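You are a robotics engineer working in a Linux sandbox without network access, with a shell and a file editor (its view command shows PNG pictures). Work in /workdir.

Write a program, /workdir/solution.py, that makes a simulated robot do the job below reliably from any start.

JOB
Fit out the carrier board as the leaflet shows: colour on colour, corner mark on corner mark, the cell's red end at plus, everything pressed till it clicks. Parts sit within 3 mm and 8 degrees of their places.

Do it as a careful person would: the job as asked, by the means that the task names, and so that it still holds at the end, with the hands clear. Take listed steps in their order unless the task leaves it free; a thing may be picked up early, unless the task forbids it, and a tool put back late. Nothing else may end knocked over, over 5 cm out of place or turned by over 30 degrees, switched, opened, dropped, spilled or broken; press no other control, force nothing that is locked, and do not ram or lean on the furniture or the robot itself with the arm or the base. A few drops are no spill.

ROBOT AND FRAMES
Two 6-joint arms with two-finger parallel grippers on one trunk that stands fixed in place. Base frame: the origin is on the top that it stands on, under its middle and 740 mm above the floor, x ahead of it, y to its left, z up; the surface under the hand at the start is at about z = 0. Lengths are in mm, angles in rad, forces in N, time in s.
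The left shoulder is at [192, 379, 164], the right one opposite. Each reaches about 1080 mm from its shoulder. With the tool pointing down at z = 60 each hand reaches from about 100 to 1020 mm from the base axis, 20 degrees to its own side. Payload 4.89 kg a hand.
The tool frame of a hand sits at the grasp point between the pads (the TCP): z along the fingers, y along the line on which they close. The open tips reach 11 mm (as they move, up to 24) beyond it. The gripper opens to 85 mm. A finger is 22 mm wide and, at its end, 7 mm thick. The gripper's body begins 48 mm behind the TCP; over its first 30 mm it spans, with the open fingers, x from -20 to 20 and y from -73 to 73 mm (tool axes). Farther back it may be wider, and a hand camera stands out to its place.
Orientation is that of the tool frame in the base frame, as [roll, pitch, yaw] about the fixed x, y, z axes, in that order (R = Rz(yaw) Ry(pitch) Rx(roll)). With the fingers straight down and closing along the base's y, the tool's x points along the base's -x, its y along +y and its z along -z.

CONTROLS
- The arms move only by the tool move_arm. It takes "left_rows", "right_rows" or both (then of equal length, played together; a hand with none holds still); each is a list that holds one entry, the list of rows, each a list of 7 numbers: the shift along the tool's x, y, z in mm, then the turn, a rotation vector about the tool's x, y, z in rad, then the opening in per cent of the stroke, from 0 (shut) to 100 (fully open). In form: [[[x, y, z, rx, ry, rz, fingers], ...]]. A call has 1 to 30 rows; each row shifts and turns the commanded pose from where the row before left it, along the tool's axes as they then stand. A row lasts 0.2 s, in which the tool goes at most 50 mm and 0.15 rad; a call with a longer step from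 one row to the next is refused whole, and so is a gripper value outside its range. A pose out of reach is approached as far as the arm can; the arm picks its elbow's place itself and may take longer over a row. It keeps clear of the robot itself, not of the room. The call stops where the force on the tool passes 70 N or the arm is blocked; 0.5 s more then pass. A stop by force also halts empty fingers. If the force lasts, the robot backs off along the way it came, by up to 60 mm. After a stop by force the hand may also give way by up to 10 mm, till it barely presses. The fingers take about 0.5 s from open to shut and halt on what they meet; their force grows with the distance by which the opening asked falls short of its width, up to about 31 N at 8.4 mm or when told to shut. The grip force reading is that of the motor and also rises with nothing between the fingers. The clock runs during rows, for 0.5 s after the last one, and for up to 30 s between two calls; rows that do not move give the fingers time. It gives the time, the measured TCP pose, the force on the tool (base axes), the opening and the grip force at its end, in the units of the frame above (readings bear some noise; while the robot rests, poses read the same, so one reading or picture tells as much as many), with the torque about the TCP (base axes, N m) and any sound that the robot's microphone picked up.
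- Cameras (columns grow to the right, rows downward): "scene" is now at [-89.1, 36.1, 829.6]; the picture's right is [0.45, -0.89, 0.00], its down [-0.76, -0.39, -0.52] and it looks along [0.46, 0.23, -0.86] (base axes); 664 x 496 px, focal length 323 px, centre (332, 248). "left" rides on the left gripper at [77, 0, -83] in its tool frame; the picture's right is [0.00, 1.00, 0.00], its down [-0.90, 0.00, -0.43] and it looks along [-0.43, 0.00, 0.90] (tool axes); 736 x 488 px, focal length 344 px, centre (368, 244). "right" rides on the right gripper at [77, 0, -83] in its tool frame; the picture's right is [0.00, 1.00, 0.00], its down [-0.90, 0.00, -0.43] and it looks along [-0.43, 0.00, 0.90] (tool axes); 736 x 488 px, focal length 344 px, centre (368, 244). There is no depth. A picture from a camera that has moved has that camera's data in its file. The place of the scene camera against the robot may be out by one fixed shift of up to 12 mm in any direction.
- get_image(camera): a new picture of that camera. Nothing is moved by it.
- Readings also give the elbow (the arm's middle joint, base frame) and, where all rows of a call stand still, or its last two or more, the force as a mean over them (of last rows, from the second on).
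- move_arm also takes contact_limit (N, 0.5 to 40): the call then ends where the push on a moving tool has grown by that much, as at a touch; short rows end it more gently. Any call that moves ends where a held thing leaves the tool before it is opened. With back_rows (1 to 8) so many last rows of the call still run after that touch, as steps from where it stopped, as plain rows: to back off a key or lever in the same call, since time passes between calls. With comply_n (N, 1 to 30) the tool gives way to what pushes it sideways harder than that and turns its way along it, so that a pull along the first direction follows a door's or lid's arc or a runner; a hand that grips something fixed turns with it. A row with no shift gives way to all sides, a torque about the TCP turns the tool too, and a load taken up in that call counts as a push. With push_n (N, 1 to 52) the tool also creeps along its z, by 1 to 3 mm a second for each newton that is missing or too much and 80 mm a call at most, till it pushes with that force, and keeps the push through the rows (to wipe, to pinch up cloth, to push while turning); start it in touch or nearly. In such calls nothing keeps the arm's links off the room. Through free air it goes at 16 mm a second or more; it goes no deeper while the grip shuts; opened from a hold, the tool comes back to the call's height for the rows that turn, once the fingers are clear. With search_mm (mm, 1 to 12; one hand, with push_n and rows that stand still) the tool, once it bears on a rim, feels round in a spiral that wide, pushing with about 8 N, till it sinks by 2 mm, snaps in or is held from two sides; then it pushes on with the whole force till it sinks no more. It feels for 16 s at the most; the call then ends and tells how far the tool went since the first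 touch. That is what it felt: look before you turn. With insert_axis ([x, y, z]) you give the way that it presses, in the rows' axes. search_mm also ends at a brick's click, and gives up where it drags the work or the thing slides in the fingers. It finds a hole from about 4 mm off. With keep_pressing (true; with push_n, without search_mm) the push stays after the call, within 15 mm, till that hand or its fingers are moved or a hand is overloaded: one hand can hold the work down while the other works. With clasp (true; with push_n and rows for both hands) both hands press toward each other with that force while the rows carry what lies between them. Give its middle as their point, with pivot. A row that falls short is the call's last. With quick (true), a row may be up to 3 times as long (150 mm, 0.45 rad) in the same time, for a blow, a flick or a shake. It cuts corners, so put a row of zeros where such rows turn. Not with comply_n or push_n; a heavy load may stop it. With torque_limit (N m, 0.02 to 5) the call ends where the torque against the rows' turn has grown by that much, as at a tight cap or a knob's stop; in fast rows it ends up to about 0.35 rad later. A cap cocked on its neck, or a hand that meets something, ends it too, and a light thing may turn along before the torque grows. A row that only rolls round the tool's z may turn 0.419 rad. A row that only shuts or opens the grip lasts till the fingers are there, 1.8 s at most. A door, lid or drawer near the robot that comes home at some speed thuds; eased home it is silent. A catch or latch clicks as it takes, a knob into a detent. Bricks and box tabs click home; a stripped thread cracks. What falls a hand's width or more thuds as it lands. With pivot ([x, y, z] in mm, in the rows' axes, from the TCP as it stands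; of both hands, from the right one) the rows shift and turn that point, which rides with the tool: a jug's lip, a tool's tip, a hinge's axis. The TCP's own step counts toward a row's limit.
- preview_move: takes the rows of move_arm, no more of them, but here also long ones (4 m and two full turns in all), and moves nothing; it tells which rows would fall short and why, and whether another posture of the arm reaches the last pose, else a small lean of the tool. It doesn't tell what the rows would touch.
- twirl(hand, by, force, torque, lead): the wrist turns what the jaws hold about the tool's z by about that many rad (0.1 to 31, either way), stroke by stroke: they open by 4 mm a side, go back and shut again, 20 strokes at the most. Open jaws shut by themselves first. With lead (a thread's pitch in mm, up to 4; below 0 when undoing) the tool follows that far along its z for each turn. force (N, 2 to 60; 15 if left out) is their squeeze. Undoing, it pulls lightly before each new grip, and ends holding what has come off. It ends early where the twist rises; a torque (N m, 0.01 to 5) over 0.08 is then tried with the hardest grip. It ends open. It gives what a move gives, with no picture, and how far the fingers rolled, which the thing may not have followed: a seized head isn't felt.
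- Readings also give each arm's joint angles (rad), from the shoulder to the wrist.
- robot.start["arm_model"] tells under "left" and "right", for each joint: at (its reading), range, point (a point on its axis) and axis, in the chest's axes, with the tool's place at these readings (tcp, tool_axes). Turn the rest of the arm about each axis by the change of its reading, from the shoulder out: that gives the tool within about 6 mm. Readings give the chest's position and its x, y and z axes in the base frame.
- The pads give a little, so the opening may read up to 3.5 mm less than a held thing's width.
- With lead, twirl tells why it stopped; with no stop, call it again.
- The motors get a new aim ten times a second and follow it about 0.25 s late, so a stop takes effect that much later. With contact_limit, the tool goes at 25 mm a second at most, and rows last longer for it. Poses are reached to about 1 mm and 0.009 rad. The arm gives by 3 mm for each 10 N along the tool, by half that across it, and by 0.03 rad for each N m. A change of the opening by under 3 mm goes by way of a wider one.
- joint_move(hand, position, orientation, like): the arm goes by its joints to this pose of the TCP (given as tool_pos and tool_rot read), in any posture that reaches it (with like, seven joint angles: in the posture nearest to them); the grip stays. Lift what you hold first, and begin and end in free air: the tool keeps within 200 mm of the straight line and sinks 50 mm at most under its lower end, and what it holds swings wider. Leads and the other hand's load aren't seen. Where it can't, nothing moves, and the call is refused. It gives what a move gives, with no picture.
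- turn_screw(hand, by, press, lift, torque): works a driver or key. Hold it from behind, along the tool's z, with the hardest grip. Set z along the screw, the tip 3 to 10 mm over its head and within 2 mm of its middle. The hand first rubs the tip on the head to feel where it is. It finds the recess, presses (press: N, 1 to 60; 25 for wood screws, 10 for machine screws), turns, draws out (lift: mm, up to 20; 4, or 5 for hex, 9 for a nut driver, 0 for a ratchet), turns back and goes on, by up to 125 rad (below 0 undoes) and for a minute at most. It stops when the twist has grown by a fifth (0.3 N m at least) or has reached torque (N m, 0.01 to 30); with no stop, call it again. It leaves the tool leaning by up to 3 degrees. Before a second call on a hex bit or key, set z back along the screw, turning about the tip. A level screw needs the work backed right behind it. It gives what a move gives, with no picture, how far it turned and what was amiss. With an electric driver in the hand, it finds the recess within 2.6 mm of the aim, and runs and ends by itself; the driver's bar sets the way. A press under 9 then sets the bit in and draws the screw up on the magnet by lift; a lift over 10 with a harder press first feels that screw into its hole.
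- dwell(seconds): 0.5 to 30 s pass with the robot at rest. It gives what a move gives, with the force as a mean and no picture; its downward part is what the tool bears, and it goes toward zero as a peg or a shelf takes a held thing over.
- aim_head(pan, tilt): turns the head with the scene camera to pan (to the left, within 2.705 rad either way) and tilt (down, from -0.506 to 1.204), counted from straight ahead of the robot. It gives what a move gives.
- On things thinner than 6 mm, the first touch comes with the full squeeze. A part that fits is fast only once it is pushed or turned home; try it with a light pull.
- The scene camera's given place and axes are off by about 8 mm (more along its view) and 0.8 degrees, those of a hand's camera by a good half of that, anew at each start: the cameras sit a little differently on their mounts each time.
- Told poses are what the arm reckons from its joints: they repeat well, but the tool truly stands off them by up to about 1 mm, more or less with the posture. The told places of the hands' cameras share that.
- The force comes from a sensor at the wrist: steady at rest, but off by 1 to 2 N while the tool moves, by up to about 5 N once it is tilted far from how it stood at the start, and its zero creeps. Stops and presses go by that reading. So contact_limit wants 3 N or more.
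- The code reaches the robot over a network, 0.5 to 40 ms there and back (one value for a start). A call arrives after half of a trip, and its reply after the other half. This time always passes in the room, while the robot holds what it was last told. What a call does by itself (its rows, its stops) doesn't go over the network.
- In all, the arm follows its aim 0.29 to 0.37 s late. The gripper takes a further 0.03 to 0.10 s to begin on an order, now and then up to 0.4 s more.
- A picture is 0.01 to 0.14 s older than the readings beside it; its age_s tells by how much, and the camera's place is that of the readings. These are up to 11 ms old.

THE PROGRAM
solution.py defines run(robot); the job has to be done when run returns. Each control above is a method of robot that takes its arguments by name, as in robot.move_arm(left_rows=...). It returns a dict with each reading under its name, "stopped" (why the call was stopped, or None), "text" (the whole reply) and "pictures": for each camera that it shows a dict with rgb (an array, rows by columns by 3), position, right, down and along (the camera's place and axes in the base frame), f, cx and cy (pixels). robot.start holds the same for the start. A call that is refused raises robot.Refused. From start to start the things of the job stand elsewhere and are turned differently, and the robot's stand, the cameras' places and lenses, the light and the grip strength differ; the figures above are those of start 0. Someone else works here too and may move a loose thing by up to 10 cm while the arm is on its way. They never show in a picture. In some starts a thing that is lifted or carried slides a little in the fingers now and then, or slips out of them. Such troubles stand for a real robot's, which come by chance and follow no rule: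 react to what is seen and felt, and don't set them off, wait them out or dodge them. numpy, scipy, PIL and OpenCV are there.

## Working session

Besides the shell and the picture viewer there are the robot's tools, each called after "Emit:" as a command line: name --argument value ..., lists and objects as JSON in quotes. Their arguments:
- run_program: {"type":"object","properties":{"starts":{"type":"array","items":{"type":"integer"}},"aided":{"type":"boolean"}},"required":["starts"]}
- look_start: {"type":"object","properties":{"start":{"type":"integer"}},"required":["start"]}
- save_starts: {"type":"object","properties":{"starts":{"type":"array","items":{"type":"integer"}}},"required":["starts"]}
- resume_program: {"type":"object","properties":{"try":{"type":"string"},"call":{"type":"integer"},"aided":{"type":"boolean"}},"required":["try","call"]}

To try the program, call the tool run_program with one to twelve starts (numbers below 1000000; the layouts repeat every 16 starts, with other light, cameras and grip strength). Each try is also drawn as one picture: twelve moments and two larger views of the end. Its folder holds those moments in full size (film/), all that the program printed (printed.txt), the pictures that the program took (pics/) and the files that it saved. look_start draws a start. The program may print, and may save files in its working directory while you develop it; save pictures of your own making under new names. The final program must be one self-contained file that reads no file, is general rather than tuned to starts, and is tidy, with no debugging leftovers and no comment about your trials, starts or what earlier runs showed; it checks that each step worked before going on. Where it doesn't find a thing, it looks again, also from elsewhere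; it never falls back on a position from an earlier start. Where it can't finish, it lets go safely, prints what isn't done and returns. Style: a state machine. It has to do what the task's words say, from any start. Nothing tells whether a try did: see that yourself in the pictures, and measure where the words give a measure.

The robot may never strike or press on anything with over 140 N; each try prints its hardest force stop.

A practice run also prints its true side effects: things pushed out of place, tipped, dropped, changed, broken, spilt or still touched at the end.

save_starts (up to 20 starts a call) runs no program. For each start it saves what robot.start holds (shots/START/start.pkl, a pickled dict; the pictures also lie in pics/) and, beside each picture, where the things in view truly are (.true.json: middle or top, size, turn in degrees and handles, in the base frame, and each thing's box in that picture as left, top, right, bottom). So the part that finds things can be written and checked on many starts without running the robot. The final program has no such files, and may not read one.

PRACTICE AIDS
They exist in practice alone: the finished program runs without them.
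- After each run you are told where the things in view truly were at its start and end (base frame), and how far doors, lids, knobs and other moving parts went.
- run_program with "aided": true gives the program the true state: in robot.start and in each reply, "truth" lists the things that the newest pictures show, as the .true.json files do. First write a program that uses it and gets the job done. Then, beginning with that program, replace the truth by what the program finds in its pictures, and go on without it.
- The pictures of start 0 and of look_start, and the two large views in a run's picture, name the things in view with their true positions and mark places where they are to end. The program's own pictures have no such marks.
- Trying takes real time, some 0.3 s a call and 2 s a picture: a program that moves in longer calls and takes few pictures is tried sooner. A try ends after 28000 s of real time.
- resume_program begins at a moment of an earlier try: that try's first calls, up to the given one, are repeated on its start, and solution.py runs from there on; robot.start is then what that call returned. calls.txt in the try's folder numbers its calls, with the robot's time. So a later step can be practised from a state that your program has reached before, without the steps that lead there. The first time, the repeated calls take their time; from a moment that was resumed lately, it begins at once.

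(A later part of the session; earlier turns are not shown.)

Emit:
run_program --starts '[1,14]' --aided true

```text
start 1: the program ran to its end; ended at 1457 s after 715 calls; force stops 0; side effects: none; picture: runs/015_start1/film.png
truly, at the start (base frame, mm): green carrier board middle [382.0, -59.0, 18.0], turned -89.0 degrees; teal radio module middle [575.0, 209.0, 7.0], turned -133.0 degrees; black processor module middle [221.0, 81.0, 7.0], turned -75.0 degrees; blue display module middle [372.0, 422.0, 7.0], turned -111.0 degrees; purple motion sensor module middle [303.0, 300.0, 10.0], turned -124.0 degrees; red pulse sensor module middle [516.0, -64.0, 6.0], turned 74.0 degrees; white charging module middle [202.0, 10.0, 7.0], turned -62.0 degrees; yellow clock module middle [155.0, 210.0, 7.0], turned 116.0 degrees; orange vibration module middle [205.0, 287.0, 7.0], turned 75.0 degrees; grey buzzer module middle [333.0, 145.0, 14.0], turned 36.0 degrees; green terminal block middle [348.0, -312.0, 14.0], turned 15.0 degrees; green terminal block middle [263.0, -441.0, 14.0], turned 132.0 degrees; knurled silver knob middle [322.0, -468.0, 12.0], turned 122.0 degrees; knurled silver knob middle [429.0, -363.0, 12.0], turned 142.0 degrees; red button cap middle [195.0, -261.0, 5.0], turned -31.0 degrees; yellow button cap middle [483.0, -341.0, 9.0], turned 23.0 degrees
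truly, at the end (base frame, mm): green carrier board middle [382.0, -59.0, 18.0], turned -89.0 degrees; teal radio module middle [433.0, 48.0, 25.0], turned -89.0 degrees; black processor module middle [431.0, -6.0, 25.0], turned -89.0 degrees; blue display module middle [434.0, -70.0, 25.0], turned -89.0 degrees; purple motion sensor module middle [436.0, -128.0, 24.0], turned -89.0 degrees; red pulse sensor module middle [436.0, -174.0, 25.0], turned -89.0 degrees; white charging module middle [374.0, 47.0, 25.0], turned -88.0 degrees; yellow clock module middle [377.0, -89.0, 25.0], turned -89.0 degrees; orange vibration module middle [378.0, -133.0, 25.0], turned -89.0 degrees; grey buzzer module middle [383.0, -175.0, 33.0], turned -88.0 degrees; green terminal block middle [318.0, 54.0, 29.0], turned 91.0 degrees; green terminal block middle [319.0, 16.0, 29.0], turned 91.0 degrees; knurled silver knob middle [320.0, -28.0, 33.0], turned -158.0 degrees; knurled silver knob middle [320.0, -66.0, 33.0], turned -172.0 degrees; red button cap middle [321.0, -102.0, 28.0], turned -19.0 degrees; yellow button cap middle [321.0, -128.0, 28.0], turned 63.0 degrees
[66] align: the board is not where it was
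[192] pick: the fingers closed to 17.5 mm on a part of 22 mm
[203] pick: the fingers closed to 19.6 mm on a part of 24 mm
[256] pick: the fingers closed to 17.8 mm on a part of 22 mm
[286] pick: the fingers closed to 18.9 mm on a part of 22 mm
[314] pick: the fingers closed to 17.8 mm on a part of 22 mm
[325] pick: the fingers closed to 17.1 mm on a part of 22 mm
[343] The buzzer is given up.
[461] pick: the fingers closed to 26.9 mm on a part of 32 mm
fitted 17 calls 715 sim 1456.8 real 1346 cpu 273

start 14: the program ran to its end; ended at 1707 s after 776 calls; force stops 0; side effects: none; picture: runs/015_start14/film.png
truly, at the start (base frame, mm): green carrier board middle [287.0, 20.0, 18.0], turned -89.0 degrees; teal radio module middle [367.0, 429.0, 11.0], turned 174.0 degrees; black processor module middle [149.0, 140.0, 7.0], turned 5.0 degrees; blue display module middle [287.0, 391.0, 11.0], turned 52.0 degrees; purple motion sensor module middle [262.0, 241.0, 10.0], turned -118.0 degrees; red pulse sensor module middle [463.0, 264.0, 6.0], turned -51.0 degrees; yellow clock module middle [471.0, 400.0, 7.0], turned -69.0 degrees; orange vibration module middle [90.0, 204.0, 7.0], turned 98.0 degrees; grey buzzer module middle [82.0, 130.0, 10.0], turned 166.0 degrees; green terminal block middle [117.0, -144.0, 10.0], turned 161.0 degrees; knurled silver knob middle [128.0, -49.0, 8.0], turned 132.0 degrees; knurled silver knob middle [390.0, -283.0, 12.0], turned 85.0 degrees; yellow button cap middle [115.0, -239.0, 5.0], turned -12.0 degrees; blue button cap middle [386.0, -332.0, 9.0], turned 81.0 degrees; green button cap middle [158.0, -350.0, 9.0], turned -116.0 degrees; blue lithium cell middle [347.0, -335.0, 11.0], turned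 75.0 degrees
truly, at the end (base frame, mm): green carrier board middle [287.0, 20.0, 18.0], turned -89.0 degrees; teal radio module middle [337.0, 127.0, 25.0], turned -89.0 degrees; black processor module middle [336.0, 73.0, 25.0], turned -89.0 degrees; blue display module middle [340.0, 9.0, 25.0], turned -89.0 degrees; purple motion sensor module middle [341.0, -49.0, 25.0], turned -89.0 degrees; red pulse sensor module middle [342.0, -95.0, 25.0], turned -89.0 degrees; white charging module middle [281.0, 118.0, 25.0], turned -90.0 degrees; yellow clock module middle [282.0, -10.0, 25.0], turned -89.0 degrees; orange vibration module middle [282.0, -54.0, 25.0], turned -89.0 degrees; grey buzzer module middle [284.0, -97.0, 29.0], turned -89.0 degrees; green terminal block middle [224.0, 95.0, 29.0], turned -89.0 degrees; green terminal block middle [223.0, 133.0, 29.0], turned 91.0 degrees; knurled silver knob middle [225.0, 51.0, 33.0], turned 157.0 degrees; knurled silver knob middle [225.0, 13.0, 33.0], turned 139.0 degrees; red button cap middle [226.0, -23.0, 28.0], turned -112.0 degrees; yellow button cap middle [227.0, -49.0, 28.0], turned 50.0 degrees
[48] pick: the fingers closed to 41.3 mm on a part of 46 mm
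[315] pick: the fingers closed to 21.6 mm on a part of 26 mm
[513] The charger is given up.
[529] carry: carrying was stopped: out of reach
[547] carry: carrying was stopped: out of reach
[588] align: the board is not where it was
fitted 17 calls 776 sim 1707.4 real 1565 cpu 354
```

```bash
cd /workdir; ls; wc -l src/*; cat build.sh; cat src/60_job.py
```

```text
__pycache__
build.sh
dev
pics
runs
shots
solution.py
src
start0
  109 src/10_base.py
  307 src/20_shapes.py
  293 src/30_vision.py
  318 src/40_arms.py
  379 src/50_table.py
  423 src/60_job.py
 1829 total
#!/bin/sh
# usage: build.sh [final | hookfile]
cd /workdir
cat src/[0-9]*.py > solution.py
if [ "$1" != final ]; then
  if [ -n "$1" ]; then sed "/^#HOOK/r $1" dev/debug_tail.py >> solution.py; else cat dev/debug_tail.py >> solution.py; fi
fi
python -m py_compile solution.py && wc -l solution.py
# ---------------------------------------------------------------------------------------------
# The job, as a state machine: each state is a method that gives the next one
# ---------------------------------------------------------------------------------------------

ATTEMPTS = 10           # looks at a part, each followed by a try to fit it, before it is given up
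PRESSES = 3             # on a part that does not click, before it is taken out and set in anew
SQUEEZE = 5.0           # how much less than a part's width the fingers are asked for while carrying
CARRY_LEVEL = 48.0      # of a carried part's lowest point
MIDDLE, SIDES = [(0, -0.28)], [(-0.33, -0.15), (0.33, -0.15)]       # spots in a hand's picture


class Job:
    def __init__(self, robot):
        self.robot = robot
        self.workspace = Workspace(robot)
        self.table = Table()
        self.planner = Planner(self.workspace, self.table)
        self.waiting = list(STEPS)
        self.arm = self.workspace.arms[0]
        self.step = self.kind = self.sighting = self.plan = self.last_seen = None
        self.held = None        # the held part in the tool's frame
        self.home = None        # the part's place, as the working hand sees it from close by
        self.attempts, self.presses, self.failures, self.least = 0, 0, [], SURE
        self.overview, self.hunt = [], iter(())

    def run(self):
        state = self.find_leaflet
        while state:
            try:
                state = state()
            except (Trouble, self.robot.Refused) as trouble:
                print(f'{state.__name__}: {trouble}')
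                state = None if state == self.finish else self.recover if self.step and state != self.recover else self.finish
        for kind, x, y in STEPS:
            if (kind, x, y) not in self.table.fitted:
                print(f'Not done: the {kind.name} is not in its place.')

    # Getting to know the table

    def find_leaflet(self):
        """The leaflet, and the wall behind it, have to be known before an arm swings about."""
        picture = self.robot.start['pictures']['scene']
        for _ in range(4):
            view = self.workspace.view(picture, Lens())
            ground = grid(np.arange(80, 400, 10), np.arange(-600, 600, 10))
            view.lens.balance = neutral_balance(view.sample(view.project(ground))[view.shows(ground)])
            spots = grid(np.arange(0, 1250, 140), np.arange(-1190, 1200, 140)).reshape(-1, 3)
            in_frame = (abs(view.project(spots) - view.middle) < view.middle).all(1)
            spots = spots[in_frame & (abs(norm(spots) - 800) < 500)]
            score, pose = best_fit(LEAFLET, [view], sweep(LEAFLET, [view], spots, 80, 8, 0.2), SLIDING, (6, 4, 2))
            if score > 0.32:
                self.table.leaflet = pose
                self.workspace.furnish(pose)
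                return self.find_board
            for arm in self.workspace.arms:
                east, north, _ = arm.pose.p - arm.shoulder
                inward = min(1.2, 0.35 - arm.sign * np.arctan2(north, east))
                place = arm.shoulder + (330 * np.cos(inward), -330 * np.sin(inward) * arm.sign, 240)
                arm.slide(arm.pose.shifted(Z * (place[2] - arm.pose.p[2])), 40)
                arm.slide(Pose(Posture(arm, place[None], -Z[None]).rotations(np.zeros(1))[0], place), 40)
            picture = self.robot.get_image(camera='scene')['pictures']['scene']
        raise Trouble('the leaflet is not to be seen')

    def cells(self, half_width, depth, spacing):
        """Points that cover the free table in front of the leaflet."""
        cells = self.table.leaflet(grid(np.arange(-half_width, half_width + 1, spacing),
                                        np.arange(-depth, depth - 640, spacing), 8).reshape(-1, 3))
        feet = np.vstack([MAST[:1]] + [arm.pedestal[:1] for arm in self.workspace.arms])
        clear = (norm(cells[:, None] - feet[:, :3]) - feet[:, 3]).min(1)
        return cells[(clear > 25) & (self.workspace.furniture.distance(cells) > 8)]

    def cover(self, cells, distance, enough):
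        """Take pictures from above, one by one, till no more than enough of the cells are unseen."""
        while len(cells) > enough:
            options = []
            for target, arm in itertools.product(cells[::len(cells) // 14 + 1], self.workspace.arms):
                for cost, pose in self.workspace.viewpoints(arm, target, distance, MIDDLE)[::2]:
                    camera = pose @ CAMERA_IN_TOOL
                    right, down, depth = camera.local(cells).T
                    seen = (abs(right) < 0.95 * depth) & (abs(down / depth + 0.28) < 0.37) & (depth < 1.15 * distance)
                    seen &= ~behind_balls(camera.p, cells, np.vstack([MAST, arm.posture([pose]).links()[0][0]]))
                    options.append((seen.sum() / (4 + cost), arm, pose, target))
            if not options:
                return
            _, arm, pose, target = max(options, key=lambda option: option[0])
            cells = cells[norm(cells - target) > 1]
            try:
                view = self.workspace.look_from(arm, [(0, pose)], target)
            except Trouble:
                continue
            whole = view.shows(cells[:, None] + grid([-22, 22], [-22, 22]).reshape(-1, 3)).all(1)
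            sight = cells - view.camera.p
            cells = cells[~(whole & (norm(sight[:, :2]) < -1.25 * sight[:, 2]))]
            yield view, target

    def find_board(self):
        """Look the table over from above, and find the board in those pictures."""
        shape = self.table.board_shape
        for half_width, depth, distance in ((620, 600, 370), (800, 720, 450)):
            cells = self.cells(half_width, depth, 35)
            self.overview += self.cover(cells, distance, len(cells) // 16)
            views = [view for view, _ in self.overview]
            green = np.max([likeness(view.sample(view.project(cells + Z * 10)[None], 3)[0], shape.paint[0])
                            * view.shows(cells) for view in views], 0)
            amount = (norm(cells[:, None] - cells) < 110) @ green
            spot = cells[amount.argmax()] * (1, 1, 0)
            near = cells[norm(cells - spot) < 150]
            views = sorted(views, key=lambda view: -view.shows(near).sum())[:1]
            guesses = [pose for _, pose in search(shape, views, spot, 90, upright_rotations(shape), 3)]
            score, pose = best_fit(shape, views, guesses, slack((30, 30, 6), (0.01, 0.01, 0.2)), (9, 5, 3, 2))
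            if score > 0.25:
                self.table.board = Pose.flat(*pose.p[:2], BOARD_TOP, pose.yaw)
                return self.learn_cameras
        raise Trouble('the board is not to be seen')

    def learn_cameras(self):
        """Show the board to each hand's camera from all round, to learn how that camera sits."""
        table = self.table
        for arm in self.workspace.arms:
            views = []
            for distance in (260, 190, 260, 190):
                options = [(0.3 * cost + 4 * max([pose.R[:, 1] @ view.camera.R[:, 0] for view in views], default=0), pose)
                           for cost, pose in self.workspace.viewpoints(arm, table.board.p, distance, SIDES)]
                views.append(self.workspace.look_from(arm, options, table.board.p))
            table.board = calibrate(table.board_shape, views, table.board)
            if agreement(table.board_shape, table.board, views) < 0.3:
                raise Trouble(f"the {arm.side} camera's pictures of the board do not agree")
        return self.map_table

    def map_table(self):
        """With the cameras known, place the leaflet, the trays and the parts in the first pictures."""
        table, views = self.table, [view for view, _ in self.overview]
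        table.leaflet = refine(LEAFLET, table.leaflet, views, slack((12, 12, 1e-3), (1e-5, 1e-5, 0.02)), (18, 9, 5, 3))
        self.workspace.furnish(table.leaflet)
        for side in (-1, 1):
            guesses = search(TRAY, views, table.leaflet((side * 340, -300, 0)), 220, upright_rotations(TRAY), 3)
            table.trays.append(best_fit(TRAY, views, [pose for _, pose in guesses], SLIDING, (7, 4, 2))[1])
        for view, target in self.overview:
            table.scan(view, target, 420)
        return self.next_step

    # Finding a part

    def next_step(self):
        self.step = self.waiting.pop(0) if self.waiting else None
        if self.step is None:
            return self.finish
        self.kind, self.attempts, self.failures, self.last_seen = self.step[0], 0, [], None
        self.hunt, self.least = self.further_views(), SURE
        self.listen_anew()
        return self.find_part

    def further_views(self):
        """Look for the part near where it was, then ever wider. Yields the score that is now worth a close look."""
        if self.last_seen is not None:
            cells = self.cells(800, 780, 25)
            for view, target in self.cover(cells[norm(cells - self.last_seen) < 125], 280, 2):
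                self.table.scan(view, target, 300)
                yield SURE
                self.table.scan(view, self.last_seen, 150, [self.kind], tumbled=True)
                yield SURE
            yield 0.75 * SURE
        for distance, tumbled in ((360, False), (300, True)):
            for view, target in self.cover(self.cells(700, 720, 35), distance, 6):
                self.table.scan(view, target, 400, [self.kind] if tumbled else None, tumbled)
                yield SURE
            yield 0.6 * SURE

    def find_part(self):
        """Choose the likeliest sighting of the part; without one, look again."""
        if self.attempts >= ATTEMPTS:
            print(f'The {self.kind.name} is given up.')
            return self.next_step
        sightings = [each for each in self.table.sightings if each.kind is self.kind and each.score > self.least]
        if sightings:
            self.sighting = max(sightings, key=lambda sighting: sighting.score)
            return self.inspect
        self.least = next(self.hunt, None)
        if self.least is None:
            print(f'The {self.kind.name} is not to be found.')
            return self.next_step
        return self.find_part

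    def close_views(self, target):
        """Two close pictures of a spot from different directions."""
        options = {arm: self.workspace.viewpoints(arm, target, 175, SIDES) for arm in self.workspace.arms}
        self.arm = min(options, key=lambda arm: min([cost for cost, _ in options[arm]], default=np.inf)
                       + abs(norm((target - arm.shoulder)[:2]) - 480) / 150)
        first = self.workspace.look_from(self.arm, options[self.arm], target)
        sight = unit(first.camera.p - target)
        rated = [(cost + 10 * max(0, 0.55 - norm(unit(pose(CAMERA_IN_TOOL.p) - target) - sight)), pose)
                 for cost, pose in self.workspace.viewpoints(self.arm, target, 175, SIDES)]
        return [first, self.workspace.look_from(self.arm, rated, target)]

    def inspect(self):
        """Measure the part and what lies about it from close by."""
        table, centre = self.table, self.sighting.centre
        believed = self.sighting.score > 1.25 * SURE
        table.sightings = [sighting for sighting in table.sightings if sighting is not self.sighting]
        views = self.close_views(centre)
        self.sighting = identify(self.kind, views, table.on_floor(centre), 16)
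        if self.sighting.score < SURE or not table.is_loose(self.sighting):
            self.attempts += 0.2
            if believed and (self.last_seen is None or norm(self.last_seen - centre) < 25):
                self.last_seen, self.hunt, self.least = centre, self.further_views(), SURE
            return self.find_part
        self.attempts += 1
        self.last_seen = centre = self.sighting.centre
        if self.in_socket(self.sighting.pose) and self.presses < PRESSES:
            return self.judge(self.sighting.pose)
        table.forget(centre, 50)
        for view in views:
            table.scan(view, centre, 76)
        table.forget(centre, 0.5 * min(self.kind.shape.high[:2] - self.kind.shape.low[:2]) + 5)
        table.sightings = [sighting for sighting in table.sightings
                           if self.kind.shape.distance(self.sighting.pose.local(sighting.centre)) > 4] + [self.sighting]
        table.trays = [refine(TRAY, tray, views, slack((3, 3, 1e-3), (1e-5, 1e-5, 0.01)),
                              use=lambda points: norm(points - centre) < 120) for tray in table.trays]
        return self.choose_grasp

    # Moving a part

    def choose_grasp(self):
        self.plan = (self.planner.direct(self.sighting, self.step, self.arm, self.failures)
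                     or self.planner.roundabout(self.sighting, self.failures))
        if self.plan is None:
            raise Trouble(f'the fingers cannot get at the {self.kind.name}')
        self.arm = self.plan.arm
        return self.pick

    def pick(self):
        """Hover, see that the part is still there, go down gently and close the fingers."""
        arm, plan, shape = self.arm, self.plan, self.kind.shape
        tool = plan.pick @ plan.grasp.hand
        way = approach(tool)
        arm.opening = plan.opening
        self.failures.append(tool)
        if self.workspace.travel(arm, tool.shifted(way * 45)):
            raise Trouble('the hand did not get above the part')
        view = self.workspace.look(arm)
        if view.shows(self.sighting.centre[None], 30)[0]:
            score, part = best_fit(shape, [view], [plan.pick], slack((2, 2, 0.1), (1e-3, 1e-3, 0.02)), (5, 3, 2))
            if score < 0.45 * self.sighting.score:
                self.failures.pop()
                return self.find_part
            tool = part @ plan.grasp.hand
        arm.slide(tool.shifted(way * 22), 12, rest=1)
        if arm.slide(tool, 2.5, contact_limit=5):
            raise Trouble('the fingers met something on their way down')
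        arm.grip(plan.grasp.width - SQUEEZE)
        if abs(arm.width - plan.grasp.width) > 1.6:
            gripped = arm.width
            arm.grip(plan.opening)
            raise Trouble(f'the fingers closed to {gripped:.1f} mm on a part of {plan.grasp.width:.0f} mm')
        self.held = plan.grasp.hand.inverse.shifted((tool.p - arm.pose.p) @ tool.R * (1, 0, 1))
        arm.load = self.held(list(itertools.product(*zip(shape.low, shape.high))))
        self.table.forget(self.sighting.centre, 3)
        self.listen_anew()
        return self.carry

    def holding(self):
        return self.held is not None and abs(self.arm.width - self.plan.grasp.width) < 2.5

    def raised(self, tool):
        """The tool pose above this one at which the held part clears everything on the table."""
        return tool.shifted(Z * max(0, CARRY_LEVEL - tool(self.arm.load)[:, 2].min()))

    def carry(self):
        """Lift the part and take it, low and slowly, to above its goal."""
        arm, plan = self.arm, self.plan
        goal = self.table.board @ plan.goal if plan.direct else plan.goal
        for _ in range(3):
            stopped = (arm.slide(self.raised(arm.pose), 8)
                       or self.workspace.travel(arm, self.raised(goal @ self.held.inverse), 22))
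            if stopped:
                arm.grip(arm.opening)
            if not self.holding():
                return self.slipped
            if not stopped:
                self.failures.pop()
                return self.align if plan.direct else self.put_down
        raise Trouble(f'carrying was stopped: {stopped}')

    def slipped(self):
        """The part has left the fingers: look for it below them."""
        print(f'The {self.kind.name} slipped out of the fingers.')
        part = self.arm.pose @ self.held
        self.let_go()
        return self.look_for_it_near(part)

    def look_for_it_near(self, part):
        centre = part(self.kind.shape.centre)
        self.last_seen = self.table.on_floor(centre)
        self.table.sightings.append(Sighting(self.kind, part.shifted(self.last_seen + Z * 8 - centre), 1))
        return self.find_part

    def let_go(self, rise=45):
        """Open the fingers a little and draw them up."""
        arm = self.arm
        arm.grip(self.plan.grasp.width + 6)
        self.held, arm.load = None, np.zeros((0, 3))
        arm.slide(arm.pose.shifted(approach(arm.pose) * rise), 12, rest=2)

    def put_down(self):
        """Lower the held part till it touches, and leave it there."""
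        arm = self.arm
        lowest = arm.pose(self.held(self.kind.shape.points))[:, 2].min()
        drop = lowest - self.table.floor_at(arm.pose(self.held.p))
        if arm.slide(arm.pose.shifted(-Z * drop), 2, contact_limit=4):
            arm.slide(arm.pose.shifted(Z), 2)
        part = arm.pose @ self.held
        self.let_go()
        return self.look_for_it_near(part)

    # Fitting a part

    def see_board(self, view):
        """Measure the board near the part's place, as this hand sees it from where it is."""
        table, site = self.table, self.table.board((*self.step[1:], 0))
        board = locate_board(table.board_shape, table.board, view, slack((8, 8, 1), (0.002, 0.002, 0.04)),
                             lambda points: norm(points - site) < 130)
        if agreement(table.board_shape, board, [view]) < 0.25:
            raise Trouble('the board is not where it was')
        table.board = Pose.flat(*board.p[:2], BOARD_TOP, board.yaw)
        return table.board.shifted(board((*self.step[1:], 0)) - table.board((*self.step[1:], 0)))

    def align(self):
        """See the held part and the board in one picture."""
        arm, shape = self.arm, self.kind.shape
        view = self.workspace.look(arm)
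        freedom, fits = slack((2, 0.1, 0.8), (0.005, 0.04, 0.003), arm.pose.R), []
        for slip in (0, -3, 3, -6, 6):
            part = refine(shape, arm.pose @ self.held.shifted(X * slip), [view], freedom)
            fits.append((Outline(shape, part, view).support(part) - 0.01 * abs(slip), part))
        score, part = max(fits, key=lambda fit: fit[0])
        self.held = arm.pose.inverse @ part
        view.hide(part(shape.points))
        self.home = self.see_board(view) @ self.plan.goal
        return self.insert

    def insert(self):
        """Set the held part lightly into its socket. Where it lands on the rim, try again a little aside."""
        arm, kind = self.arm, self.kind
        seated = self.home @ self.held.inverse
        for aside in ((0, 0), (1.8, 0), (-1.8, 0), (0, 1.5), (0, -1.5), (3.4, 0), (-3.4, 0), (0, 0)):
            goal = seated.shifted(seated.R @ (*aside, 0) * (1, 1, 0))
            above = goal.shifted(Z * (kind.entry - kind.seat + 4))
            arm.follow([arm.pose.shifted(Z * max(0, above.p[2] - arm.pose.p[2])), above.shifted(Z * 5), above], rest=1)
            arm.slide(goal, 1.5, contact_limit=4)
            if not self.holding():
                return self.slipped
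            foot = kind.seat + arm.pose.p[2] - seated.p[2]
            if foot < kind.started or arm.clicked:
                break
        self.let_go()
        return self.check_seat

    def check_seat(self):
        """Look how the part sits in its socket."""
        kind, shape = self.kind, self.kind.shape
        view = self.workspace.look(self.arm)
        home = self.see_board(view) @ Pose.flat(*self.step[1:], kind.seat)
        guesses = [home.shifted(Z * rise) for rise in np.linspace(0, kind.started - kind.seat, 3)]
        score, part = best_fit(shape, [view], guesses, slack((0.15, 0.15, 3), (0.05, 0.05, 0.01)), (4, 2))
        return self.judge(part) if score > 0.7 * SURE and self.in_socket(part) else self.look_for_it_near(home)

    def in_socket(self, part):
        home, shape = self.table.board @ Pose.flat(*self.step[1:], 0), self.kind.shape
        askew = min(angle_between(shape, pose.R, home.R) for pose in alike(shape, part))
        return askew < 0.3 and norm((part.p - home.p)[:2]) < 4

    def listen_anew(self):
        self.presses = 0
        for arm in self.workspace.arms:
            arm.clicked = False

    def judge(self, part):
        """A part in its socket is home if it is seen to be down and has clicked, or no press moves it further."""
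        rise = part.p[2] - BOARD_TOP - self.kind.seat
        clicked = any(arm.clicked for arm in self.workspace.arms)
        if rise < 2.5 and (clicked or self.presses == PRESSES) or clicked and self.presses > 1:
            self.table.mark_fitted(self.step)
            return self.next_step
        return self.press if self.presses < PRESSES else self.look_for_it_near(part)

    def press(self):
        """Press the part home with the shut fingertips, harder each time."""
        kind = self.kind
        self.table.forget(self.table.board((*self.step[1:], 0)), 25)
        self.arm, tool = self.planner.thumb(self.step, self.arm)
        arm = self.arm
        arm.opening = 0
        if self.workspace.travel(arm, tool.shifted(Z * (kind.entry - kind.seat + 6)), 14):
            raise Trouble('the hand did not get above the part')
        arm.slide(tool, 2, contact_limit=4)
        arm.press(kind.push + 8 * self.presses)
        self.presses += 1
        arm.slide(tool.shifted(Z * 22), 10)
        arm.opening = 50
        arm.slide(tool.shifted(Z * 45), 12, rest=2)
        return self.check_seat

    # When something has gone wrong, and at the end

    def recover(self):
        """Leave whatever is held on the ground below, lift the hand and start the part anew."""
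        self.attempts += 0.5
        if self.holding():
            return self.put_down
        arm = self.arm
        self.held, arm.load = None, np.zeros((0, 3))
        arm.slide(arm.pose.shifted(approach(arm.pose) * max(0, 80 - arm.pose.p[2])), 10)
        return self.find_part

    def finish(self):
        """Take both hands well clear of the work."""
        if self.table.board is not None:
            for arm in self.workspace.arms:
                self.workspace.park(arm, np.array([[*self.table.board.p, 120]]))


def run(robot):
    Job(robot).run()
```

```bash
cd /workdir; cat src/10_base.py src/20_shapes.py
```

```text
"""Fit out the carrier board as its leaflet shows.

The file has five layers: shapes of the things, vision (finding those shapes in pictures), the arms
(kinematics, clearance, paths), grasp planning, and the state machine that does the job.
Lengths are in mm, angles in rad, forces in N.
"""
import functools
import itertools
from dataclasses import dataclass, field

import cv2
import numpy as np
from numpy.lib.stride_tricks import sliding_window_view
from scipy.optimize import least_squares
from scipy.spatial.transform import Rotation

PI = np.pi
X, Y, Z = np.eye(3)


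# ---------------------------------------------------------------------------------------------
# Geometry
# ---------------------------------------------------------------------------------------------

def norm(v):
    return np.linalg.norm(v, axis=-1)


def unit(v):
    return v / np.maximum(norm(v), 1e-9)[..., None]


def dot(a, b):
    return (a * b).sum(-1)


def wrap(angle):
    return (angle + PI) % (2 * PI) - PI


def turn(rotvec):
    return Rotation.from_rotvec(rotvec).as_matrix()


def rotvec(matrix):
    return Rotation.from_matrix(matrix).as_rotvec()


def swing(a, b):
    """The smallest rotation that takes unit vector a to unit vector b."""
    axis = np.cross(a, b)
    angle = np.arctan2(norm(axis), a @ b)
    if norm(axis) < 1e-6:
        axis = np.cross(a, Y if abs(a[1]) < 0.9 else X)
    return turn(unit(axis) * angle)


def sphere_points(count):
    """Unit vectors spread evenly over the sphere."""
    index = np.arange(count)
    z = 1 - (2 * index + 1) / count
    angle = index * PI * (3 - 5 ** 0.5)
    return np.column_stack([np.sqrt(1 - z * z) * np.cos(angle), np.sqrt(1 - z * z) * np.sin(angle), z])


def grid(xs, ys, z=0.0):
    """Points on a level grid, as rows (y) by columns (x) by 3."""
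    return np.stack(np.broadcast_arrays(np.asarray(xs)[None, :], np.asarray(ys)[:, None], float(z)), -1)


class Pose:
    """A rigid placement: rotation R, then shift p."""

    def __init__(self, R=np.eye(3), p=(0, 0, 0)):
        self.R = np.asarray(R, float)
        self.p = np.asarray(p, float)

    @staticmethod
    def flat(x, y, z, yaw=0.0):
        return Pose(turn(Z * yaw), (x, y, z))

    def __call__(self, points):
        return np.asarray(points, float) @ self.R.T + self.p

    def __matmul__(self, other):
        return Pose(self.R @ other.R, self(other.p))

    def local(self, points):
        return (np.asarray(points, float) - self.p) @ self.R

    def shifted(self, shift):
        return Pose(self.R, self.p + shift)

    def turned(self, rotation, about):
        return Pose(rotation @ self.R, about + rotation @ (self.p - about))

    @property
    def inverse(self):
        return Pose(self.R.T, -self.p @ self.R)

    @property
    def yaw(self):
        return np.arctan2(self.R[1, 0], self.R[0, 0])

    @property
    def tilt(self):
        return np.arccos(np.clip(self.R[2, 2], -1, 1))


# ---------------------------------------------------------------------------------------------
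# Shapes of the things
# ---------------------------------------------------------------------------------------------

# Each paint: its usual colour in a picture, and the least and greatest brightness relative to that.
PAINTS = {
    'teal': ((25, 125, 118), 0.3, 1.9),
    'blue': ((35, 72, 155), 0.25, 1.9),
    'purple': ((92, 45, 140), 0.25, 1.9),
    'red': ((175, 38, 38), 0.25, 1.7),
    'yellow': ((205, 165, 30), 0.25, 1.5),
    'orange': ((210, 102, 42), 0.25, 1.5),
    'green': ((62, 150, 75), 0.2, 1.8),
    'resist': ((35, 105, 58), 0.3, 1.9),
    'black': ((28, 28, 28), 0.0, 2.2),
    'grey': ((112, 112, 116), 0.4, 1.7),
    'silver': ((170, 170, 170), 0.35, 1.5),
    'knurl': ((85, 85, 85), 0.25, 1.9),
    'white': ((220, 220, 215), 0.55, 1.2),
    'pale': ((120, 152, 115), 0.5, 1.4),
    'beige': ((180, 170, 152), 0.5, 1.4),
}
PAINT_NAMES = list(PAINTS)
PAINT_RGB = np.array([paint[0] for paint in PAINTS.values()], np.float32)
BACKGROUND = -1


class Prism:
    """A convex solid between two like rings of corners, anticlockwise as seen from the top one."""

    def __init__(self, bottom, top, paint, smooth=False):
        self.bottom, self.top, self.paint, self.smooth = bottom, top, paint, smooth
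        up = unit(top[0] - bottom[0])
        self.normals = np.vstack([unit(np.cross(np.roll(top, -1, 0) - top, up)), up, -up])
        self.offsets = dot(self.normals, np.vstack([top, top[0], bottom[0]]))

    def placed(self, pose):
        return Prism(pose(self.bottom), pose(self.top), self.paint, self.smooth)

    def edges(self):
        """The edges' starts and ends, the normals of their two faces and whether they are sharp."""
        sides, sharp = self.normals[:-2], np.ones(len(self.top), bool)
        up = np.broadcast_to(self.normals[-2], sides.shape)
        groups = [(self.top, np.roll(self.top, -1, 0), sides, up, sharp)]
        if norm(self.top[0] - self.bottom[0]) > 0.2:
            groups += [(self.bottom, np.roll(self.bottom, -1, 0), sides, -up, sharp),
                       (self.bottom, self.top, sides, np.roll(sides, 1, 0), sharp != self.smooth)]
        return map(np.concatenate, zip(*groups))


def slab(outline, low, high, paint, smooth=False):
    return Prism(*(np.column_stack([outline, np.full(len(outline), z, float)]) for z in (low, high)), paint, smooth)


def box(x, y, width, length, low, high, paint):
    corners = np.array([[-1, -1], [1, -1], [1, 1], [-1, 1]]) * [width / 2, length / 2]
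    return slab(corners + [x, y], low, high, paint)


def drum(x, y, diameter, low, high, paint):
    angle = np.arange(20) * PI / 10
    return slab(np.column_stack([np.cos(angle), np.sin(angle)]) * diameter * 0.505 + [x, y], low, high, paint, True)


def corner_mark(x, y, leg, z, paint):
    return slab([[x, y], [x, y - leg], [x + leg, y]], z, z + 0.06, paint)


class Solid:
    """A thing made of prisms."""

    def __init__(self, prisms):
        self.prisms = prisms
        self.paint = np.array([PAINT_NAMES.index(prism.paint) for prism in prisms])
        self.normals = np.vstack([prism.normals for prism in prisms]).astype(np.float32)
        self.offsets = np.concatenate([prism.offsets for prism in prisms]).astype(np.float32)
        self.first_plane = np.cumsum([0] + [len(prism.offsets) for prism in prisms[:-1]])

    def placed(self, pose):
        return [prism.placed(pose) for prism in self.prisms]

    def distance(self, points):
        """How far points lie outside (a little less than that, off corners); below zero inside."""
        beyond = np.asarray(points, np.float32) @ self.normals.T - self.offsets
        return np.maximum.reduceat(beyond, self.first_plane, axis=-1).min(-1)

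    def cast(self, eye, targets):
        """Follow rays from the eye through the targets: distance to the first hit, and its paint."""
        slope = unit(targets - eye).astype(np.float32) @ self.normals.T
        slope[slope == 0] = 1e-12
        reach = (self.offsets - self.normals @ eye.astype(np.float32)) / slope
        enter = np.maximum.reduceat(np.where(slope < 0, reach, -np.inf), self.first_plane, axis=-1)
        leave = np.minimum.reduceat(np.where(slope > 0, reach, np.inf), self.first_plane, axis=-1)
        enter[(enter > leave) | (leave < 0)] = np.inf
        distance = enter.min(-1)
        return distance, np.where(np.isfinite(distance), self.paint[enter.argmin(-1)], BACKGROUND)


class Shape(Solid):
    """A solid that can be looked for: it has sample points along its edges."""
    SIDES = sphere_points(200)
    SAMPLES = 80

    def __init__(self, prisms, spacing=1.5, axis=None, detail=20, spins=(0,)):
        super().__init__(prisms)
        self.axis = axis            # of a round thing, else None
        self.spins = spins          # turns about that axis, or about z, after which it is as good as before
        self.detail = detail        # its radius in pixels when it is searched for
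        columns = []
        for prism in prisms:
            start, end, face1, face2, sharp = prism.edges()
            counts = np.maximum(1, np.round(norm(end - start) / spacing)).astype(int)
            edge = np.repeat(np.arange(len(counts)), counts)
            share = (np.arange(len(edge)) - (np.cumsum(counts) - counts)[edge] + 0.5) / counts[edge]
            columns.append([start[edge] + (end - start)[edge] * share[:, None], unit(end - start)[edge],
                            face1[edge], face2[edge], sharp[edge]])
        self.points, self.tangents, self.face1, self.face2, self.sharp = map(np.concatenate, zip(*columns))
        self.low, self.high = self.points.min(0), self.points.max(0)
        self.centre = (self.low + self.high) / 2
        self.radius = norm(self.points - self.centre).max()
        self._templates = {}

    def visible_edges(self, eye):
        """Edge samples seen from the eye: their indices, a direction across each, the paints on both sides."""
        sight = self.points - eye
        front1, front2 = dot(self.face1, sight) < 0, dot(self.face2, sight) < 0
        index = np.flatnonzero((front1 != front2) | (front1 & front2 & self.sharp))
        index = index[self.cast(eye, self.points[index])[0] > norm(sight[index]) - 0.4]
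        across = unit(np.cross(self.tangents[index], sight[index]))
        ahead, behind = (self.cast(eye, self.points[index] + step * across)[1] for step in (0.45, -0.45))
        return index, across, ahead, behind

    def template(self, side):
        """What is seen from one of SIDES: edge points, their tangents, face points, their paints."""
        if side not in self._templates:
            rng = np.random.default_rng(side)
            eye = self.centre + self.SIDES[side] * self.radius * 10
            index, _, ahead, behind = self.visible_edges(eye)
            index = np.resize(rng.permutation(index[ahead != behind]), self.SAMPLES)
            frame = swing(Z, self.SIDES[side])
            targets = self.centre + rng.uniform(-1, 1, (1500, 2)) @ frame[:, :2].T * self.radius
            distance, paint = self.cast(eye, targets)
            hit = np.flatnonzero(paint != BACKGROUND)
            weight = np.bincount(paint[hit])[paint[hit]] ** -0.5
            hit = rng.choice(hit, self.SAMPLES, p=weight / weight.sum())
            faces = eye + unit(targets[hit] - eye) * distance[hit, None]
            self._templates[side] = self.points[index], self.tangents[index], faces, paint[hit]
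        return self._templates[side]


@dataclass(eq=False)
class Kind:
    """A sort of part. Its shape stands upright on z = 0, turned as it sits on the board."""
    name: str
    shape: Shape
    seat: float         # height of its foot above the board when it is home
    started: float      # the same, at most, when it has been set into its socket but not pressed
    entry: float        # the same when it just clears its socket
    hold: float         # the level at which the fingers bear on it
    depths: tuple       # how far the fingertips may reach past that level, the best first
    push: float         # a force that is enough to click it home


PCB_LOW, PCB_TOP = 9.0, 10.1
ALL_ROUND = np.arange(24) * PI / 12
BOARD_TOP = 18.0


def module(name, paint, width, length, *fittings):
    inset, leg, mark = (0.9, 6.3, 'black') if paint in ('yellow', 'white') else (0.2, 7.5, 'white')
    prisms = [box(0, 0, width, length, PCB_LOW, PCB_TOP, paint),
              box(3 - width / 2, 0, 4, length - 5, 0, PCB_LOW, 'black'),
              box(width / 2 - 3, 0, 4, length - 10, 0, PCB_LOW, 'black'),
              corner_mark(inset - width / 2, length / 2 - inset, leg, PCB_TOP, mark), *fittings]
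    return Kind(name, Shape(prisms), 0.4, 6.4, 8.0, 9.3, (5, 3.2, 1.8), 28)


def chip(y, width, length, top, paint):
    return box(0, y, width, length, PCB_TOP, top, paint)


def cap(paint):
    shape = Shape([drum(0, 0, 14, 0, 10, paint), drum(0, 0, 6, -0.05, 0, 'black')], axis=Z, spins=ALL_ROUND)
    return Kind(paint + ' cap', shape, 4.4, 6.8, 9.5, 7, (4.5, 2.5, 0.5), 15)


def knob():
    prisms = [drum(0, 0, 16, 15, 16, 'silver'), drum(0, 0, 17.6, 0, 15, 'knurl'), drum(0, 0, 6, -0.05, 0, 'black')]
    return Kind('knob', Shape(prisms, axis=Z, spins=ALL_ROUND), 6.7, 12.5, 19.0, 10, (6, 3, 0), 11)


def terminal_block():
    faces = [Pose(turn(Z * yaw) @ turn(X * PI / 2)) for yaw in (0, PI)]
    prisms = [box(0, 0, 20.7, 12.7, 8, 20, 'green'), box(0, 0, 19, 8, 0, 8, 'green')]
    for x in (-7.5, -2.5, 2.5, 7.5):
        prisms += [drum(x, 0, 3.6, 20, 20.1, 'silver'), *map(box(x, 13, 3.2, 4, 6.35, 6.4, 'black').placed, faces)]
    return Kind('terminal block', Shape(prisms, spins=(0, PI)), 0.6, 5.0, 8.0, 14, (4, 1.5, -1), 15)


def cell():
    standing = [drum(0, 0, 14, -24.6, 13.7, 'blue'), drum(0, 0, 14, 13.7, 23.5, 'red'),
                drum(0, 0, 5, 23.5, 24.8, 'silver')]
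    prisms = Solid(standing).placed(Pose(turn(Y * PI / 2), Z * 7))
    return Kind('cell', Shape(prisms, axis=X, spins=(0, 0.3, -0.3)), 4.3, 11.0, 16.0, 7, (4, 2.5), 25)


DISPLAY = module('display', 'blue', 42, 46, drum(0, -2, 35.5, PCB_TOP, 12.6, 'black'))
PROCESSOR = module('processor', 'black', 30, 52, chip(6, 18, 22, 13, 'silver'), chip(-22, 8, 6, 13, 'silver'))
RADIO = module('radio', 'teal', 24, 36, chip(4.2, 12, 15, 13, 'silver'))
PULSE = module('pulse sensor', 'red', 22, 30, chip(0, 9, 12, 12, 'black'))
MOTION = module('motion sensor', 'purple', 22, 24, chip(3, 7, 7, 11.3, 'black'))
BUZZER = module('buzzer', 'grey', 22, 22, drum(0, 0, 12, PCB_TOP, 19, 'black'))
MOTOR = module('motor', 'orange', 22, 28, drum(0, 0, 9.7, PCB_TOP, 13.3, 'silver'))
CLOCK = module('clock', 'yellow', 26, 26, chip(3, 7, 7, 11.3, 'black'), chip(-6, 7.5, 2.6, 13, 'silver'))
CHARGER = module('charger', 'white', 24, 32, chip(3, 7, 7, 11.3, 'black'), chip(-12, 8, 6, 13, 'silver'))
TERMINAL = terminal_block()
KNOB = knob()
CELL = cell()

# The leaflet's steps in their order: each part with its place on the board.
STEPS = [(DISPLAY, 12, 52), (PROCESSOR, -52, 50), (RADIO, -106, 52),
         (PULSE, 116, 52), (MOTION, 70, 52),
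         (BUZZER, 116, -6), (MOTOR, 74, -6), (CLOCK, 30, -6), (CHARGER, -106, -6),
         (TERMINAL, -114, -62), (TERMINAL, -76, -62),
         (KNOB, -32, -62), (KNOB, 6, -62),
         (cap('green'), 120, -62), (cap('blue'), 94, -62), (cap('yellow'), 68, -62), (cap('red'), 42, -62),
         (CELL, -38, -6)]


def socket(kind, x, y):
    """What the bare board has at a part's place."""
    paint = kind.shape.prisms[0].paint
    width, length, _ = kind.shape.high - kind.shape.low
    if kind is TERMINAL:
        return [box(x, y, 23.5, 12.5, 0, 8, 'green'), box(x, y, 19.5, 8.5, 8, 8.05, 'black')]
    if kind is KNOB:
        return [box(x, y, 12.5, 12.5, 0, 6.3, 'silver'), drum(x, y, 5, 6.3, 18.5, 'silver')]
    if kind is CELL:
        clips = [box(x + dx, y + dy, 7, 2.4, 4, 14.3, 'black') for dx in (-18.5, 18.5) for dy in (-8.6, 8.6)]
        return [box(x, y, 58, 20, 0, 4, 'black'), box(x - 28.2, y, 3, 19, 0, 16, 'black'),
                box(x + 28.2, y, 3, 19, 0, 16, 'red'), *clips]
    if kind.shape.axis is not None:
        return [drum(x, y, 22.6, 0, 0.02, 'white'), drum(x, y, 20.2, 0, 0.04, paint),
                box(x, y, 12, 12, 0, 3.5, 'black'), drum(x, y, 5.2, 3.5, 9, 'white')]
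    length = np.ptp(kind.shape.prisms[0].top[:, 1])
    return [box(x, y, width + 6.4, length + 6.4, 0, 0.02, 'white'), box(x, y, width + 4, length + 4, 0, 0.04, paint),
            corner_mark(x - width / 2 - 6.2, y + length / 2 + 6.2, 9.2, 0, 'white'),
            box(x + 3 - width / 2, y, 8, length, 0, 7.5, 'black'),
            box(x - 3 + width / 2, y, 8, length - 5, 0, 7.5, 'black')]


def board_shape(fitted):
    """The carrier board, its origin in the middle of its top, with the parts of these steps on it."""
    prisms = [box(0, 0, 278, 174, -1.6, 0, 'resist'), box(0, 0, 290, 186, -BOARD_TOP, -10, 'silver')]
    for kind, x, y in STEPS:
        prisms += socket(kind, x, y)
    for kind, x, y in fitted:
        prisms += kind.shape.placed(Pose.flat(x, y, kind.seat))
    return Shape(prisms, spacing=4, detail=50)


def tray_shape():
    """A tray: a floor with rounded corners and a thin rim."""
    angle = np.concatenate([(quarter + np.linspace(0, 1, 4)) * PI / 2 for quarter in range(4)])
    outward = np.column_stack([np.cos(angle), np.sin(angle)])
    hubs = np.repeat([[1, 1], [-1, 1], [-1, -1], [1, -1]], 4, axis=0) * [105, 125]
    outer, inner = hubs + 15 * outward, hubs + 12 * outward
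    rim = [slab([outer[i - 1], outer[i], inner[i], inner[i - 1]], 0, 12, 'beige') for i in range(len(outer))]
    return Shape([slab(inner, 0, TRAY_FLOOR, 'beige'), *rim], spacing=6, detail=40)


def leaflet_shape():
    """The leaflet's sloping sheet with its pictures."""
    pictures = [(-100, 52, 112, 65, -0.15, 'resist'), (101, 47, 104, 66, 0, 'resist'), (-152, 218, 80, 46, -0.15, 'resist'),
                (-50, 216, 84, 46, -0.12, 'pale'), (45, 208, 76, 40, -0.05, 'pale'), (156, 222, 84, 46, -0.12, 'pale'),
                (20, 134, 366, 58, 0, 'pale')]
    prisms = [box(0, 0, width, height, 0, 0.1, paint).placed(Pose.flat(x, y, 0, yaw))
              for x, y, width, height, yaw, paint in pictures]
    sheet = Solid([box(0, 148.5, 420, 297, -1, 0, 'white'), *prisms])
    return Shape(sheet.placed(Pose(turn(X * 1.1), (0, -93, 1))), spacing=8, detail=30)


TRAY_FLOOR = 4.0
TRAY = tray_shape()
LEAFLET = leaflet_shape()
EASEL = slab([[-96, 0], [97, 0], [41, 268]], -210, 210, 'white').placed(Pose(np.column_stack([Y, Z, X])))
# The wall behind the leaflet, allowing for a leaflet that stands a little askew either way.
WALLS = [box(0, 500, 4000, 1000, 0, 2000, 'white').placed(Pose.flat(0, 165, 0, yaw)) for yaw in (-0.07, 0.07)]


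def finger_reach(opening):
    """How far the fingertips stand beyond the TCP."""
    return np.sqrt(57.15 ** 2 - (opening / 2 - 5) ** 2) - 32.4


@functools.lru_cache(maxsize=None)
def hand_shape(narrow, wide):
    """The room that the fingers take, in the tool's frame, as they move between two openings."""
    tip, prisms = finger_reach(narrow), []
    for inner, outer, breadth, top, end in ((0, 7, 22, 38, 0), (7, 14.5, 16, 45, 3), (0, 19, 39, 75, 40),
                                            (19, 42, 28, 80, 44)):
        inner, outer = narrow / 2 + inner, wide / 2 + outer
        prisms += [box(0, side * (inner + outer) / 2, breadth, outer - inner, tip - top, tip - end, 'black')
                   for side in (-1, 1)]
    return Shape(prisms, spacing=2.5)
```

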